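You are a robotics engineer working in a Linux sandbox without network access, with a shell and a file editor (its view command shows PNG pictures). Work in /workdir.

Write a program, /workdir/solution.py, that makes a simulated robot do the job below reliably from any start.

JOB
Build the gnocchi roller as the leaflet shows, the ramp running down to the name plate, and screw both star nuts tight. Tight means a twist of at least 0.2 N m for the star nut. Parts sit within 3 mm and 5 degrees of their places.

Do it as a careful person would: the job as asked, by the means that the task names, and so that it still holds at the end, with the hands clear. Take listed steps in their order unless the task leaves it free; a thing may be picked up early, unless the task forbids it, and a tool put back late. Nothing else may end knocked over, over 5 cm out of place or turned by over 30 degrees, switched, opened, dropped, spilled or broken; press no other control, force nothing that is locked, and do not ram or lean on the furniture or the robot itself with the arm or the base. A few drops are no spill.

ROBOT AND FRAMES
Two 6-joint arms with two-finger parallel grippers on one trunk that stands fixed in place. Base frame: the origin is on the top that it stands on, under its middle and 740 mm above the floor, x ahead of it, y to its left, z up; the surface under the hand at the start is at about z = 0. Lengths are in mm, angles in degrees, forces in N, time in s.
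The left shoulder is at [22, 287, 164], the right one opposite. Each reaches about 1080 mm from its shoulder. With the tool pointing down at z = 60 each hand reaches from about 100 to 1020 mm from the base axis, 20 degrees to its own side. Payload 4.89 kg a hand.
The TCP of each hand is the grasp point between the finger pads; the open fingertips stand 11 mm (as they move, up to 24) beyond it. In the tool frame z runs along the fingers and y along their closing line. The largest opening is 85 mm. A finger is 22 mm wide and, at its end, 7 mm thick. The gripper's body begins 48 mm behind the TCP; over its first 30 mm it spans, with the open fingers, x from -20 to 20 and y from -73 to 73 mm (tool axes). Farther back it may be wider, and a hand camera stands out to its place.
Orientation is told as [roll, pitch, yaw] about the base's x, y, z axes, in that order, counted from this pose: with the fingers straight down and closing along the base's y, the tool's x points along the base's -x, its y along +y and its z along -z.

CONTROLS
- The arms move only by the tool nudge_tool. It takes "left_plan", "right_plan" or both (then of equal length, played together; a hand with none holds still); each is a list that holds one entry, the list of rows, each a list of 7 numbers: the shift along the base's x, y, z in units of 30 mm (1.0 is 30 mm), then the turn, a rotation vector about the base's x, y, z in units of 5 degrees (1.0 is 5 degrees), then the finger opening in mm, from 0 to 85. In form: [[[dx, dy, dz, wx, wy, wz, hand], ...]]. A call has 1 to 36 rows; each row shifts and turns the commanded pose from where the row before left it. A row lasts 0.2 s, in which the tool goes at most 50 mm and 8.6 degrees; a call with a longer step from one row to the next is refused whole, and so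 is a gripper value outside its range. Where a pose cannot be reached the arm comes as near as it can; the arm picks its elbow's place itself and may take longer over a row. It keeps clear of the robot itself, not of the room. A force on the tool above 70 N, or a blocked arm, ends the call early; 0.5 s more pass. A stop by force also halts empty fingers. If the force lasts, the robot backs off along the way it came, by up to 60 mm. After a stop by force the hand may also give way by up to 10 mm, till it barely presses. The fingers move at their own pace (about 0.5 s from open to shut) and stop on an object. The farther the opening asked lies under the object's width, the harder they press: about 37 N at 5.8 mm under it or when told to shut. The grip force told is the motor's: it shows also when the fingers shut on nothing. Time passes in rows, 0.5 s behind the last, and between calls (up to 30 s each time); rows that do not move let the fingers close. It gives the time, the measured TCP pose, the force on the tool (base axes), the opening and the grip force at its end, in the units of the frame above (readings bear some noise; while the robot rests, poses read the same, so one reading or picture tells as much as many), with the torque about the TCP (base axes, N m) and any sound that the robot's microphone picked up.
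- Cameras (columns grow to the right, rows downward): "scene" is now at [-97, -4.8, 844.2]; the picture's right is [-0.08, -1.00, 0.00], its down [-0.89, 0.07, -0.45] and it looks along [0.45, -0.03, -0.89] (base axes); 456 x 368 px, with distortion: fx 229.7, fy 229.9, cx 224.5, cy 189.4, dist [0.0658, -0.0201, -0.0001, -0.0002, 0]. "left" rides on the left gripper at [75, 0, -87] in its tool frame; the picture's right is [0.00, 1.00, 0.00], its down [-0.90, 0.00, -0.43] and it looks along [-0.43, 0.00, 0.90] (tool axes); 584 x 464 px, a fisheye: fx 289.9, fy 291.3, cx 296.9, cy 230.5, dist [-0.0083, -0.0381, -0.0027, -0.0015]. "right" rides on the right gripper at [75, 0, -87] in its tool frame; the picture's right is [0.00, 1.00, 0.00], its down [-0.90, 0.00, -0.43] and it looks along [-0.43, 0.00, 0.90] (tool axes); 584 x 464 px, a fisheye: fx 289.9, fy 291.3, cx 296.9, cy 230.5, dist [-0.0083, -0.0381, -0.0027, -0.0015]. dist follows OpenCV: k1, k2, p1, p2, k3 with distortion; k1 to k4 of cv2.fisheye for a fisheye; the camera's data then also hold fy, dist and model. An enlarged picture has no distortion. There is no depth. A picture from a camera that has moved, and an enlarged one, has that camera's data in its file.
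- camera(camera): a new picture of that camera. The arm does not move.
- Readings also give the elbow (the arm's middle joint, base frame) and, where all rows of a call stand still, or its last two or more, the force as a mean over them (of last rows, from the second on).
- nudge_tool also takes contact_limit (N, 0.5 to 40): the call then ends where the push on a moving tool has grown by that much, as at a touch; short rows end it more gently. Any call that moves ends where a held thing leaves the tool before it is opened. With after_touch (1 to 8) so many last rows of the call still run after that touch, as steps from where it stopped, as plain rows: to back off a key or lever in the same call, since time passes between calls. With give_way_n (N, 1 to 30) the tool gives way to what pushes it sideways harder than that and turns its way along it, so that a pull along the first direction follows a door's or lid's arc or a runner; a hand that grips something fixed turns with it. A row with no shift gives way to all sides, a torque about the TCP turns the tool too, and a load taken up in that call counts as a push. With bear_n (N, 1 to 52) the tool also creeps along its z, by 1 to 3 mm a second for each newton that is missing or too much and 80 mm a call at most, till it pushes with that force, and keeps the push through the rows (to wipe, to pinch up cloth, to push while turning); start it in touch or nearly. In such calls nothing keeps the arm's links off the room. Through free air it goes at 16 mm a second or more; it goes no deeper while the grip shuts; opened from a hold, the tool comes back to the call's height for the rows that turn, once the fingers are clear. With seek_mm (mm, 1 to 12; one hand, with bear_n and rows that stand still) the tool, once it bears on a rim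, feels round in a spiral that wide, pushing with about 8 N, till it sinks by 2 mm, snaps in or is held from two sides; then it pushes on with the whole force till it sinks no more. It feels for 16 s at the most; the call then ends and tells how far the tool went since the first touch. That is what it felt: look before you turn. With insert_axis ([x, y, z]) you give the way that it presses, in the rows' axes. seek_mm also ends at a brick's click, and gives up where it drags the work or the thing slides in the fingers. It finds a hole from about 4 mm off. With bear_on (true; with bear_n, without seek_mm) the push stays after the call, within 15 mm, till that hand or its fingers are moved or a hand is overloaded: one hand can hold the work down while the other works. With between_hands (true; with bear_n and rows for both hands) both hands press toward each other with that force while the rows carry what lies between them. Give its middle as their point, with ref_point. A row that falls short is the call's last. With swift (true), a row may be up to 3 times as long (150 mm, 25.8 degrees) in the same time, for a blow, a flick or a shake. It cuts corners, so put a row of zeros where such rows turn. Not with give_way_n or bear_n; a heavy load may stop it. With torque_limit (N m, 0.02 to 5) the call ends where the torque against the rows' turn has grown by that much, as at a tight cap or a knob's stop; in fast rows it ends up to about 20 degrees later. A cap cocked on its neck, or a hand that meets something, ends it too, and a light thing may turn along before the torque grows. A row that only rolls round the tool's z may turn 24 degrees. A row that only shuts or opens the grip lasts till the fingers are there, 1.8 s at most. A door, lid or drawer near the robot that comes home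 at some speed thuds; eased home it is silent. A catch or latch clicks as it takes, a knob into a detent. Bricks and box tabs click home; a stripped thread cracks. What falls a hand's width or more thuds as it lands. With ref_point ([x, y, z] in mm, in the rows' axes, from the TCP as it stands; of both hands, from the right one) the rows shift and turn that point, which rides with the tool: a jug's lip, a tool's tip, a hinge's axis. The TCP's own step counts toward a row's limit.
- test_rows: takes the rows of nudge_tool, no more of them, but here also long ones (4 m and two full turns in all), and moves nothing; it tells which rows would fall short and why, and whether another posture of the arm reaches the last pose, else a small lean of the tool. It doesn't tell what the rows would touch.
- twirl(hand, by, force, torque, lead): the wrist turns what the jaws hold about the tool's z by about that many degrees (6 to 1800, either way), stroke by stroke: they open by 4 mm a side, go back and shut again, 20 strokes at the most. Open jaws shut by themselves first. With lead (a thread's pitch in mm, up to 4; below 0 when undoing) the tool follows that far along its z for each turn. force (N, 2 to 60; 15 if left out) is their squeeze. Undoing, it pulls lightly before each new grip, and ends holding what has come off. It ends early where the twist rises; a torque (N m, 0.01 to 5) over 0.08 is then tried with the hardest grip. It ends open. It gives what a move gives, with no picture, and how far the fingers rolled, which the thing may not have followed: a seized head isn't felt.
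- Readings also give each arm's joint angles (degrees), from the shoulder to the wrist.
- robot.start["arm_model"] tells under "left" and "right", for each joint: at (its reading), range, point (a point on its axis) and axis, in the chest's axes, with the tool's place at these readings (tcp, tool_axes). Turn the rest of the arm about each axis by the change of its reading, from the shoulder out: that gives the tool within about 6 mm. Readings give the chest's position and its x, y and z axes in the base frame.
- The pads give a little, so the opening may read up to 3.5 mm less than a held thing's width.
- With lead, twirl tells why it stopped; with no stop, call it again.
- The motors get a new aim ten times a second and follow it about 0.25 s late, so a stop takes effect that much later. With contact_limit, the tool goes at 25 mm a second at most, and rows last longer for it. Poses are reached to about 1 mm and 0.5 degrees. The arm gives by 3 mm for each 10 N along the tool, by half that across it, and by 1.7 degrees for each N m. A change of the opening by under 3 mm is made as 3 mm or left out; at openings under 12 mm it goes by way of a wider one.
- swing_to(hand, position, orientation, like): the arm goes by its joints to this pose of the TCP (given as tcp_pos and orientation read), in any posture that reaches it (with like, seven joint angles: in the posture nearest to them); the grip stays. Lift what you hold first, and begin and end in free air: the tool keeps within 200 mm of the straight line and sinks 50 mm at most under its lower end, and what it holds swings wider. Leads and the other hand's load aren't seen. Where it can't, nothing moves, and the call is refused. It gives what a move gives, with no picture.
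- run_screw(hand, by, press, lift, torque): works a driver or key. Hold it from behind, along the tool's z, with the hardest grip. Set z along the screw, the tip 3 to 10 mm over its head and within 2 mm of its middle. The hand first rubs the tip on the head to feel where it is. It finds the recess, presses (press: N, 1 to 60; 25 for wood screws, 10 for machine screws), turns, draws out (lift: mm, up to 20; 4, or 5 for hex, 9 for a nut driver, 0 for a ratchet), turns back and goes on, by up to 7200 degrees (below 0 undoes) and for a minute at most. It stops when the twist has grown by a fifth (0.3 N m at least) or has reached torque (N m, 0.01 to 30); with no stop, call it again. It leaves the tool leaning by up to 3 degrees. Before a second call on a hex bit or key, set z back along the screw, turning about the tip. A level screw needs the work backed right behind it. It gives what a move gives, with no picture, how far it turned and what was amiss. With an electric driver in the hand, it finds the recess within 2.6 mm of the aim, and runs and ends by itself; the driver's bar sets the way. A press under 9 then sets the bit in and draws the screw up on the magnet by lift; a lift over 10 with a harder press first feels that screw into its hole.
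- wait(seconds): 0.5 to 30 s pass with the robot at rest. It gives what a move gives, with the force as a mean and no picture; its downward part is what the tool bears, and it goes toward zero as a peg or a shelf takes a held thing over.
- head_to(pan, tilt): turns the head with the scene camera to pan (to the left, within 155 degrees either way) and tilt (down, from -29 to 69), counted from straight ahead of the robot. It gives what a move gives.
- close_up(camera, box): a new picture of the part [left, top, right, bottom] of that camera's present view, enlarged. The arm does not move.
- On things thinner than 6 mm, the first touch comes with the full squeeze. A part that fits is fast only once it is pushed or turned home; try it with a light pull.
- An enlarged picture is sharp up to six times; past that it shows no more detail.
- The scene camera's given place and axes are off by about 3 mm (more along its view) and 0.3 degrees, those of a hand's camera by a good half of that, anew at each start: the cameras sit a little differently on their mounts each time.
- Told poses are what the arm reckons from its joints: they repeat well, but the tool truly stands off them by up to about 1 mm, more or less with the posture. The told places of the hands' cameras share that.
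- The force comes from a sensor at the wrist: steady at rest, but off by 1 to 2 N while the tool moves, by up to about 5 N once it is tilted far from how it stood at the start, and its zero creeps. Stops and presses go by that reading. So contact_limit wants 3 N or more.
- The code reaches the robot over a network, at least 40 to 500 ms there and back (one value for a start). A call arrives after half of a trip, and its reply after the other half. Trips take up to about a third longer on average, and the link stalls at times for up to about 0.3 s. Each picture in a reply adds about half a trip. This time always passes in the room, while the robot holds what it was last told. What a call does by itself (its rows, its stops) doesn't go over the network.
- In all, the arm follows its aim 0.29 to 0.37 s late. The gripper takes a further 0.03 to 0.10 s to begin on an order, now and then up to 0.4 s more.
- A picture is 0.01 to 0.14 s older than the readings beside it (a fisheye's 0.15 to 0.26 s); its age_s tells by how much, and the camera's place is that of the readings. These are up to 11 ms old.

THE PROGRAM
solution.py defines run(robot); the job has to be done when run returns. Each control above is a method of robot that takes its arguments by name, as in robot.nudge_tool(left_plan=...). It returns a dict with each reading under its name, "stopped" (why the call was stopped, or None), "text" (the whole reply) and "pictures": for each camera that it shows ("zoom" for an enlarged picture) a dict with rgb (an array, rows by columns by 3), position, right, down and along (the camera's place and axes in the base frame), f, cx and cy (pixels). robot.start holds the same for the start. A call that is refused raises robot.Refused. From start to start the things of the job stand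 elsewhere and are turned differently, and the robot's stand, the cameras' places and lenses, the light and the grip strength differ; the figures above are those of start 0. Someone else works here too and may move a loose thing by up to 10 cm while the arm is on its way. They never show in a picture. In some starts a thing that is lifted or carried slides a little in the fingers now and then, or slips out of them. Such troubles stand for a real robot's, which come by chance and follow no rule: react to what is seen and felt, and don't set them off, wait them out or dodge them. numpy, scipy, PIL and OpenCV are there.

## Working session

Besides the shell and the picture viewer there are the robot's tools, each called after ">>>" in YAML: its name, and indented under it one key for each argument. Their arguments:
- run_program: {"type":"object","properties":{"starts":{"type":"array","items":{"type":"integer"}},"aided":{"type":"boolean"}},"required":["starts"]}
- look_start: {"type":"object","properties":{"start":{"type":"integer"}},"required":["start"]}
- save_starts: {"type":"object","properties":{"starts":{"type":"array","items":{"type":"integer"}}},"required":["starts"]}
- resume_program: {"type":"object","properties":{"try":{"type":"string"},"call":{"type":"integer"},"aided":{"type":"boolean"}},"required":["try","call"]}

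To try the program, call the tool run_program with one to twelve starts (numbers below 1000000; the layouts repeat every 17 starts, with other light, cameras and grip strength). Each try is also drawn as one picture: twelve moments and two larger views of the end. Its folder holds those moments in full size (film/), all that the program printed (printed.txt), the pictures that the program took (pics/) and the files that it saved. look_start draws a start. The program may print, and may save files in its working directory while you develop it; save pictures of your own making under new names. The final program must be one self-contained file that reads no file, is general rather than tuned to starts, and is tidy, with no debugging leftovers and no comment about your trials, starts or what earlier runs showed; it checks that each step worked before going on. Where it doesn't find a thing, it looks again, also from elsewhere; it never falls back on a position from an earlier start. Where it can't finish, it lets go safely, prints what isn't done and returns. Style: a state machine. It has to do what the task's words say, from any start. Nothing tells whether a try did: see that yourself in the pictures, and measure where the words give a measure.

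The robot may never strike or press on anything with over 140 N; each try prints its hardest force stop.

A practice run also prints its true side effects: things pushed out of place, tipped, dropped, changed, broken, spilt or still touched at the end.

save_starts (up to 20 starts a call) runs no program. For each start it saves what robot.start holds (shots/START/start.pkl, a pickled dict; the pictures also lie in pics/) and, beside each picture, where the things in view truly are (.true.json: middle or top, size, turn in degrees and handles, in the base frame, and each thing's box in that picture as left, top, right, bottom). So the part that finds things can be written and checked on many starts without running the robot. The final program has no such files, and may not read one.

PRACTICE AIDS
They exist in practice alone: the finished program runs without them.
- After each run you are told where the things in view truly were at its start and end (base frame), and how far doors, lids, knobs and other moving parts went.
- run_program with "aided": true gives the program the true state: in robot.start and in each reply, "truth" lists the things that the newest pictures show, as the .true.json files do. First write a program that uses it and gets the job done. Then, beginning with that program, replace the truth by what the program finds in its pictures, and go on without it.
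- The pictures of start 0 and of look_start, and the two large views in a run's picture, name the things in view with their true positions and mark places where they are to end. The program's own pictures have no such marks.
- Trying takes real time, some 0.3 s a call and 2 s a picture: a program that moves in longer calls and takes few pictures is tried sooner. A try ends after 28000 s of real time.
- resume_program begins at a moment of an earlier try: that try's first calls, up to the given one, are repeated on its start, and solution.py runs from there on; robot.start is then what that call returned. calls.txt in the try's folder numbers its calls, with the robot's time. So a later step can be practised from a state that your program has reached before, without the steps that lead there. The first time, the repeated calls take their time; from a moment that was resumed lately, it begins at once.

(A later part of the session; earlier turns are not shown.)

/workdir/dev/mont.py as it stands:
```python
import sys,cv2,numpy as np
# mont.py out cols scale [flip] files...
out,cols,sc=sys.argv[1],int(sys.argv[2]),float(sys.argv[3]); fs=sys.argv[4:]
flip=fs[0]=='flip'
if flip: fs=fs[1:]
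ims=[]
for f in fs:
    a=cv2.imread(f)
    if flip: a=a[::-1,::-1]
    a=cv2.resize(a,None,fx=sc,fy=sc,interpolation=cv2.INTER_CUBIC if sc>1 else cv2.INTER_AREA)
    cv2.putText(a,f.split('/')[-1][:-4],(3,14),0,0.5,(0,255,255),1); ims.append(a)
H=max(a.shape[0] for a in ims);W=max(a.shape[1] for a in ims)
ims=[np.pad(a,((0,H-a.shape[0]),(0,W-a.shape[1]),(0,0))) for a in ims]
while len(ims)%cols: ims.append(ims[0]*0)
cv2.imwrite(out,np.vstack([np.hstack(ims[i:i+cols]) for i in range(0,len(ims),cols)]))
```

>>> run_program:
  starts: [1]
  aided: true

```text
start 1: the program ran to its end; ended at 73 s after 65 calls; force stops 0; side effects: none; picture: runs/005_start1/film.png
truly, at the start (base frame, mm): gnocchi roller base middle [430.0, 20.0, 61.0], turned 90.0 degrees; ridged ramp middle [390.0, -180.0, 28.0], turned -90.0 degrees; side frame middle [380.0, -325.0, 59.0], turned 90.0 degrees; side frame middle [380.0, -255.0, 59.0], turned 90.0 degrees; plain roller middle [426.0, 190.0, 34.0], turned -161.0 degrees; crank roller middle [428.0, 288.0, 30.0], turned -161.0 degrees; hopper middle [566.0, -288.0, 33.0], turned 21.0 degrees; dough pusher middle [554.0, 161.0, 30.0], turned 43.0 degrees; star nut middle [554.0, -150.0, 29.0], turned 117.0 degrees; star nut middle [495.0, 368.0, 37.0], turned 109.0 degrees; side frame board middle [450.0, -250.0, 19.0], turned 90.0 degrees; roller board middle [440.0, 269.0, 10.0], turned 109.0 degrees
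truly, at the end (base frame, mm): gnocchi roller base middle [430.0, 20.0, 61.0], turned 90.0 degrees; ridged ramp middle [390.0, -180.0, 28.0], turned -90.0 degrees; side frame middle [380.0, -325.0, 59.0], turned 90.0 degrees; side frame middle [380.0, -255.0, 59.0], turned 90.0 degrees; plain roller middle [426.0, 190.0, 34.0], turned -161.0 degrees; crank roller middle [428.0, 288.0, 30.0], turned -161.0 degrees; hopper middle [566.0, -288.0, 33.0], turned 21.0 degrees; dough pusher middle [554.0, 161.0, 30.0], turned 43.0 degrees; star nut middle [554.0, -150.0, 29.0], turned 117.0 degrees; star nut middle [496.0, 368.0, 37.0], turned 109.0 degrees; gnocchi roller leaflet middle [194.0, 25.0, 133.0], turned 83.0 degrees; side frame board middle [450.0, -250.0, 19.0], turned 90.0 degrees; roller board middle [440.0, 269.0, 10.0], turned 109.0 degrees
base_a [460.  20. 235.] [460.5, 19.3, 235.2] [26.5, 21.0, 0.0, 79.0, 76.9, 79.0, 24.0]
base_b [389. 132. 236.] [389.5, 132.6, 236.5] [16.3, -15.4, 0.0, 123.1, 116.9, 78.3, -52.5]
base_c [533. 107. 225.] [533.7, 106.4, 224.9] [12.9, 14.6, 0.0, 90.4, 92.2, 74.2, -128.9]
base_d [593.  20. 199.] [593.2, 20.4, 199.9] [21.3, 40.4, 0.0, 54.2, 66.4, 79.4, -161.3]
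rod [486.  67. 185.] [486.5, 67.0, 184.6] [21.0, 24.2, 0.0, 82.0, 77.7, 79.9, -161.6]
rol_c [479. 357. 184.] [479.7, 356.3, 184.5] [-19.1, -4.2, 0.0, 117.2, 100.3, 74.8, -130.7]
pus_c [554. 234. 129.] [553.6, 233.8, 128.5] [-5.7, 8.9, 0.0, 117.1, 123.2, 65.5, -96.3]
nut_c [495. 433. 130.] [494.8, 433.1, 130.1] [-32.3, 0.5, 0.0, 122.9, 109.6, 68.8, -124.8]
rol_a [460. 250. 239.] [459.9, 249.5, 239.2] [4.1, 5.7, 0.0, 97.0, 77.3, 88.3, 3.6]
pus_a [584. 161. 179.] [584.6, 160.4, 179.4] [11.1, 27.7, 0.0, 77.1, 79.7, 85.3, 9.8]
nut_a [525. 368. 166.] [524.9, 368.7, 166.2] [-8.5, 13.9, 0.0, 98.5, 87.2, 93.4, -7.3]
rol_b [391. 143. 184.] [390.4, 143.3, 183.8] [32.9, -1.0, 0.0, 116.7, 111.2, 109.5, 103.5]
fr_a [ 415. -255.  259.] [415.5, -255.4, 259.0] [3.9, -1.1, 0.0, 101.1, 74.9, 88.6, 3.5]
hop_a [ 596. -288.  199.] [597.0, -287.7, 198.9] [-0.2, 23.8, 0.0, 79.9, 77.7, 90.0, 0.2]
nutl_a [ 584. -150.  158.] [583.1, -149.9, 158.2] [12.0, 28.8, 0.0, 78.6, 82.4, 85.0, 10.7]
hop_b [ 537. -368.  156.] [537.6, -368.1, 156.4] [-20.7, -0.6, 0.0, 122.0, 121.0, 69.8, -90.8]
fr_b [ 385. -386.  173.] [385.0, -385.0, 173.0] [-35.3, -22.0, 0.0, 132.8, 95.9, 70.1, -127.9]
nutl_b [ 554. -215.  122.] [552.9, -214.6, 121.6] [-3.5, 10.2, 0.0, 117.1, 125.2, 65.2, -94.3]
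fr_c [ 504. -298.  194.] [505.0, -299.0, 194.3] [-5.4, 9.3, 0.0, 99.9, 85.0, 83.3, -166.6]
ramp_b [390. -80. 194.] [390.0, -80.1, 194.6] [35.7, 5.1, 0.0, 106.4, 103.0, 102.1, 126.6]
```

```bash
cd /workdir/runs/005_start1; python3 ../../dev/mont.py ../../view/a.png 3 1 base_a.png base_b.png base_c.png base_d.png rod.png ramp_b.png;  python3 ../../dev/mont.py ../../view/b.png 3 1 rol_a.png rol_b.png rol_c.png fr_a.png fr_b.png fr_c.png; python3 ../../dev/mont.py ../../view/c.png 4 0.75 pus_a.png pus_c.png nut_a.png nut_c.png hop_a.png hop_b.png nutl_a.png nutl_b.png
```

```text
(no output)
```

View /workdir/view/a.png

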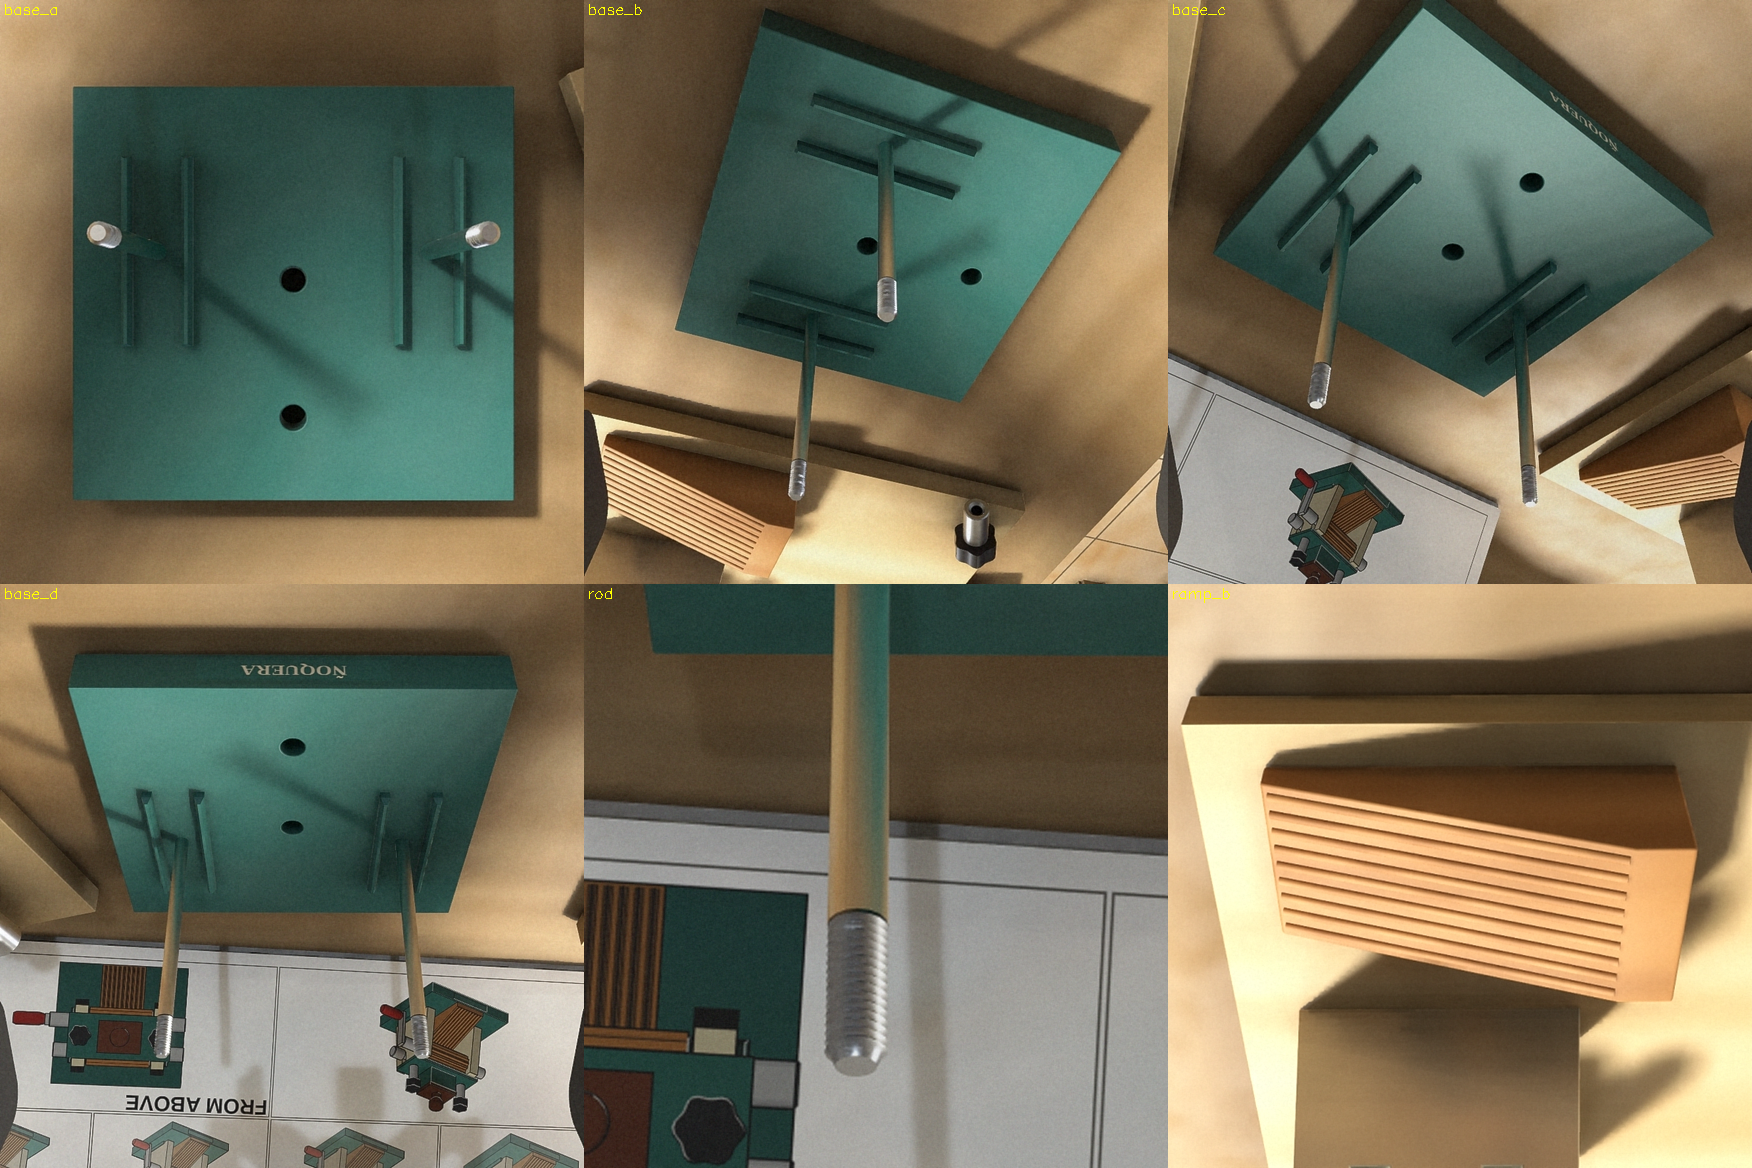

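View /workdir/view/b.png

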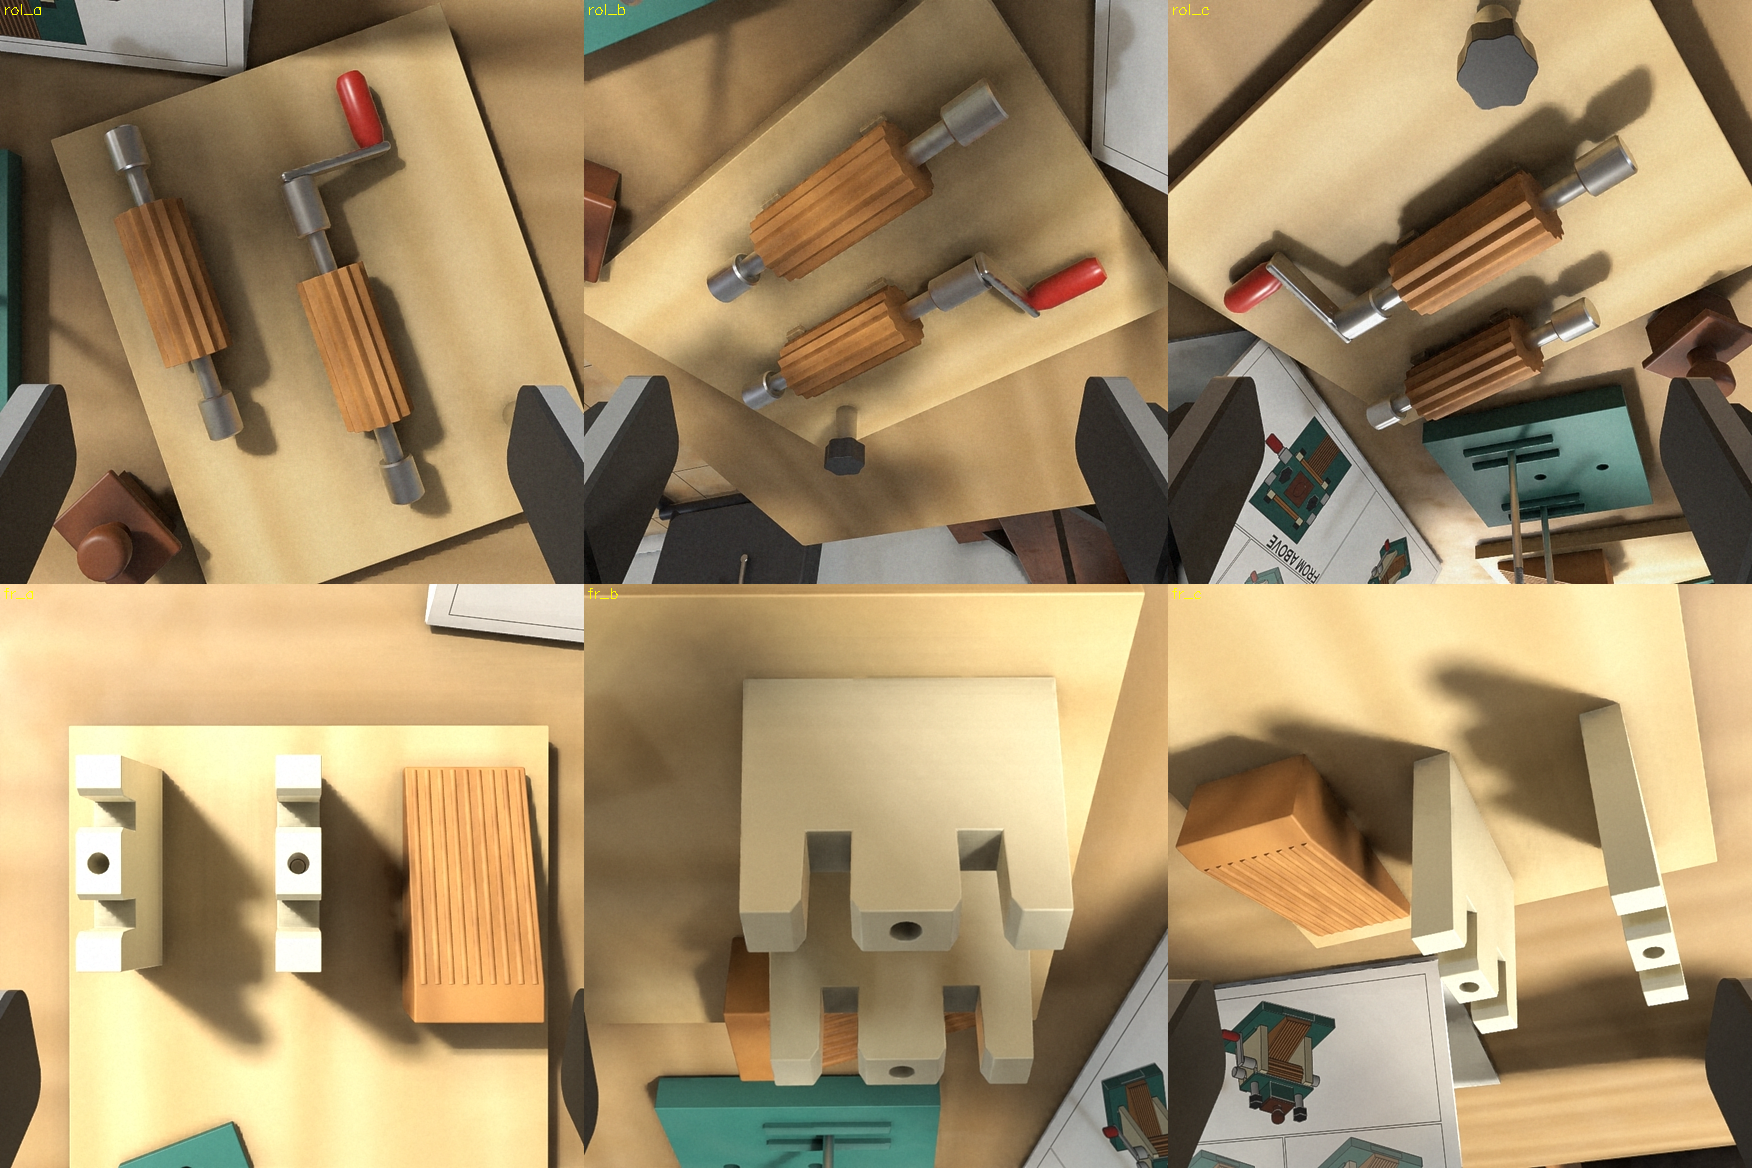

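View /workdir/view/c.png

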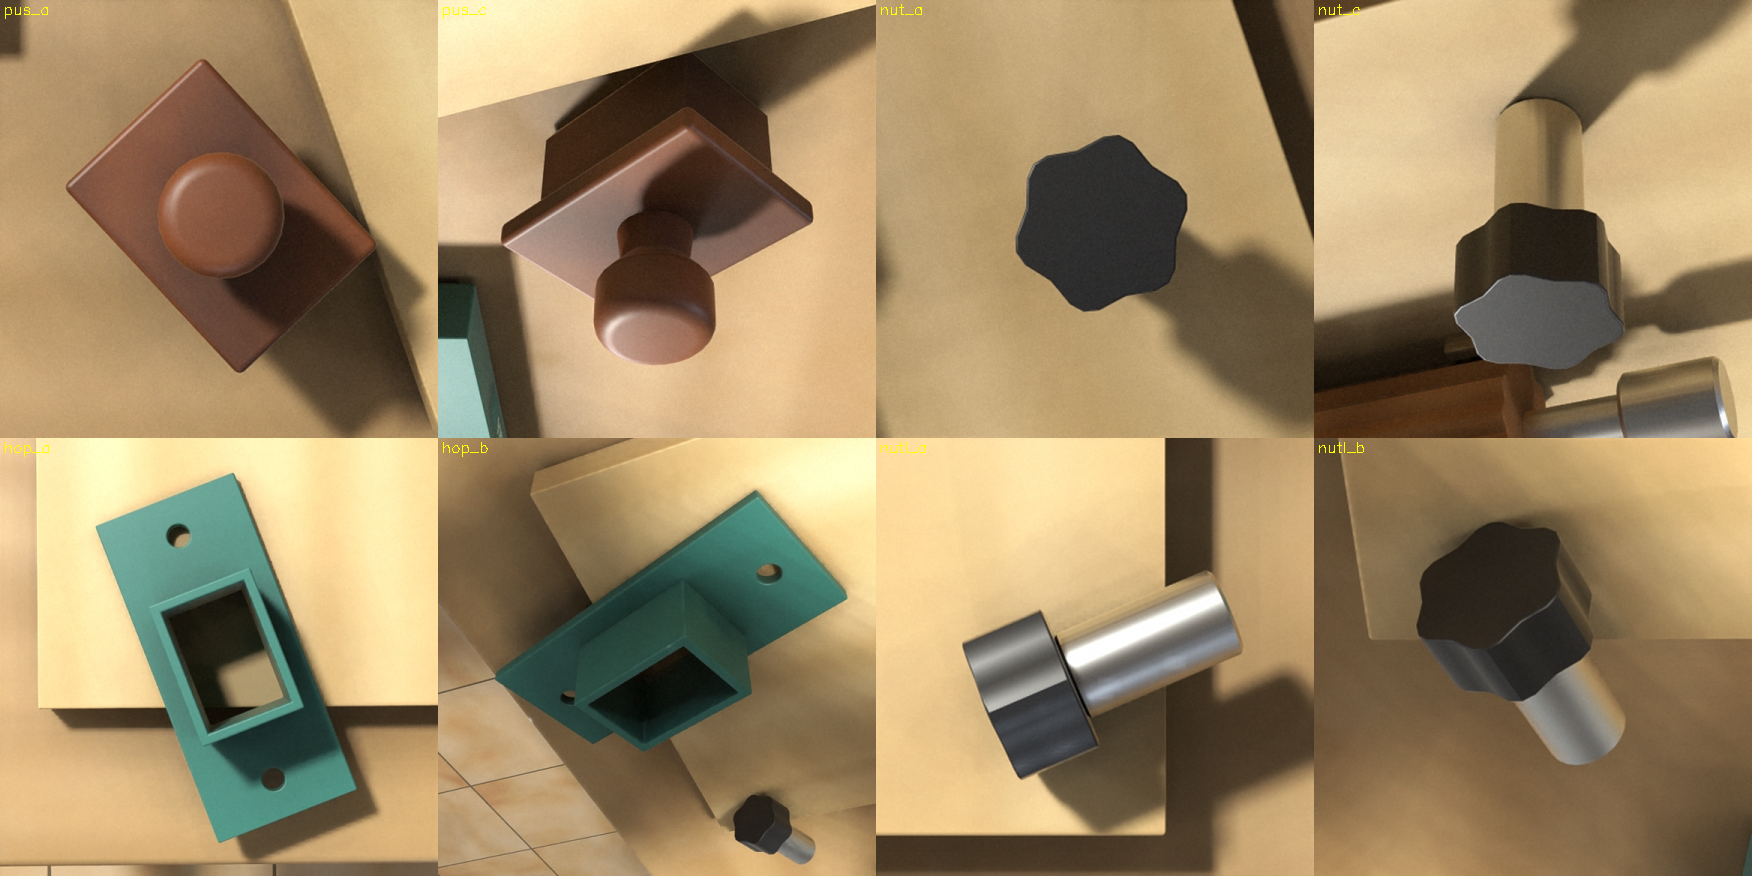

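```bash
cd /workdir; cat > dev/meas.py <<'E'
import pickle,numpy as np,cv2
def load(f): return pickle.load(open(f,'rb'))[0]
def ray(p,u,v):
    d=np.array(p['along'])+(u-p['cx'])/p['f']*np.array(p['right'])+(v-p['cy'])/p['f']*np.array(p['down'])
    return np.array(p['position']),d/np.linalg.norm(d)
def onp(p,u,v,ax,val):
    o,d=ray(p,u,v); return (o+d*(val-o[ax])/d[ax]).round(1)
def tri(*obs):
    A=np.zeros((3,3));b=np.zeros(3)
    for p,u,v in obs:
        o,d=ray(p,u,v);M=np.eye(3)-np.outer(d,d);A+=M;b+=M@o
    return np.linalg.solve(A,b).round(1)
E
cd dev; python3 -c "
from meas import *
L=lambda n:load('../runs/005_start1/'+n+'.pkl')
a,d=L('base_a'),L('base_d')
print({k:v for k,v in a.items() if k!='rgb'})
print('corner',tri((a,73,500),(d,517,688-584)),tri((a,513,500),(d,69,688-584)))
print('hole',tri((a,293,280),(d,292,827-584)),tri((a,293,417.5),(d,293,747-584)))
print('rodtop',tri((a,97,233),(d,422,1054-584)),tri((a,489,233),(d,162,1054-584)))
b=L('fr_b')
for q in [(744,680),(1055,679),(740,913),(798,912),(807,897),(806,832),(851,832),(851,897),(861,911),(950,910),(959,895),(958,830),(1003,829),(1008,893),(1017,908),(1072,907)]:
    print('fr',onp(b,q[0]-584,q[1]-584,1,-333)-[380,0,16])
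r=L('ramp_b')
for q in [(1262,786),(1633,850),(1697,849),(1677,767),(1273,768)]:
    print('ramp',onp(r,q[0]-1168,q[1]-584,1,-153)-[390,0,16])
ra=L('rol_a')
from scipy.spatial.transform import Rotation as Rot
R=Rot.from_euler('z',-161,degrees=True).as_matrix()
for q in [(105,131),(138,124),(113,172),(150,163),(116,214),(180,198),(165,367),(229,346),(199,400),(232,391),(211,441),(243,431),(127,176),(143,171)]:
    print('plain',((onp(ra,*q,2,34)-[426,190,34])@R).round(1))
for q in [(388,505),(423,494),(379,465),(412,455),(350,431),(412,413),(299,283),(359,262),(299,238),(329,229),(283,186),(281,174),(388,141),(391,152)]:
    print('crank',((onp(ra,*q,2,34)-[428,288,34])@R).round(1))
for q in [(336,80),(362,72),(358,146),(384,138),(348,70)]:
    print('handle',((onp(ra,*q,2,25)-[428,288,34])@R).round(1))
h=L('hop_a');hb=L('hop_b')
R=Rot.from_euler('z',21,degrees=True).as_matrix()
s=1/0.75
for q,z in [((96,527),21),((234,473),21),((356,789),21),((219,843),21),((178,535),21),((273,778),21),((166,535),21),((191,535),21),((150,606),50),((249,568),50),((303,707),50),((204,745),50),((163,611),50),((243,580),50),((291,702),50)]:
    print('hop',((onp(h,q[0]*s,(q[1]-438)*s,2,z)-[566,-288,16])@R).round(1))
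print(tri((h,178*s,97*s),(hb,(769-438)*s,(573-438)*s)))
"

```

```text
{'position': array([430.1,  20. , 345.9]), 'right': array([ 0.0033,  1.    , -0.0039]), 'down': array([ 1.    , -0.0033, -0.0012]), 'along': array([-0.0013, -0.0039, -1.    ]), 'f': 903.7, 'cx': 289.7, 'cy': 293.6, 'age_s': 0.164}
corner [504.1 -59.9  19.1] [504.4  99.   19.6]
hole [424.8  19.9  19.4] [474.4  19.7  19.4]
rodtop [414.5 -28.9 119.7] [414.8  69.  119.6]
fr [  42.7 -333.     1.7]
fr [ -45.3 -333.     1.8]
fr [  35.7 -333.    84.9]
fr [  22.8 -333.    84.7]
fr [  21.1 -333.    80.5]
fr [  22.3 -333.    60.5]
fr [  11.5 -333.    60.5]
fr [  11.1 -333.    80.5]
fr [   8.8 -333.    84.6]
fr [ -11.1 -333.    84.4]
fr [ -13.3 -333.    80.1]
fr [ -14.3 -333.    60. ]
fr [ -25.2 -333.    59.8]
fr [ -24.5 -333.    79.6]
fr [ -26.1 -333.    83.9]
fr [ -38.4 -333.    83.7]
ramp [ -51.2 -153.     9.7]
ramp [  40.8 -153.    36.3]
ramp [  56.1 -153.    36. ]
ramp [  56.4 -153.     1.6]
ramp [ -49.5 -153.     1.6]
plain [83.9  6.9  0. ]
plain [ 81.8 -10.    0. ]
plain [63.1  9.8  0. ]
plain [61.4 -9.2  0. ]
plain [42.8 15.3  0. ]
plain [ 39.8 -17.6   0. ]
plain [-37.7  17.4   0. ]
plain [-38.3 -16.3   0. ]
plain [-58.9   6.7   0. ]
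plain [-60.  -10.3   0. ]
plain [-80.2   7.8   0. ]
plain [-80.8  -9.    0. ]
plain [59.   3.8  0. ]
plain [58.7 -4.6  0. ]
crank [-105.9   26.7    0. ]
crank [-106.5    8.4    0. ]
crank [-85.5  24.4   0. ]
crank [-86.2   7.1   0. ]
crank [-64.6  32.5   0. ]
crank [-66.3   0.2   0. ]
crank [13.7 32.2  0. ]
crank [13.8  0.3  0. ]
crank [35.  24.8  0. ]
crank [34.3  9.   0. ]
crank [62.2 23.7  0. ]
crank [68.2 22.6  0. ]
crank [ 66.1 -33.4   0. ]
crank [ 60.5 -33.    0. ]
handle [106.2 -20.5  -9. ]
handle [105.7 -34.5  -9. ]
handle [ 70.5 -19.9  -9. ]
handle [ 69.9 -33.9  -9. ]
handle [109. -28.  -9.]
hop [-62.2 -25.5   5. ]
hop [-62.1  29.5   5. ]
hop [63.5 28.7  5. ]
hop [ 63.5 -25.8   5. ]
hop [-48.3   1.7   5. ]
hop [48.5  1.6  5. ]
hop [-49.9  -2.4   5. ]
hop [-46.5   6.3   5. ]
hop [-24.6 -15.7  34. ]
hop [-24.3  19.7  34. ]
hop [25.5 19.5 34. ]
hop [ 25.2 -15.9  34. ]
hop [-21.4 -12.2  34. ]
hop [-21.3  16.3  34. ]
hop [22.4 16.3 34. ]
[ 519.9 -303.7   19.1]
```

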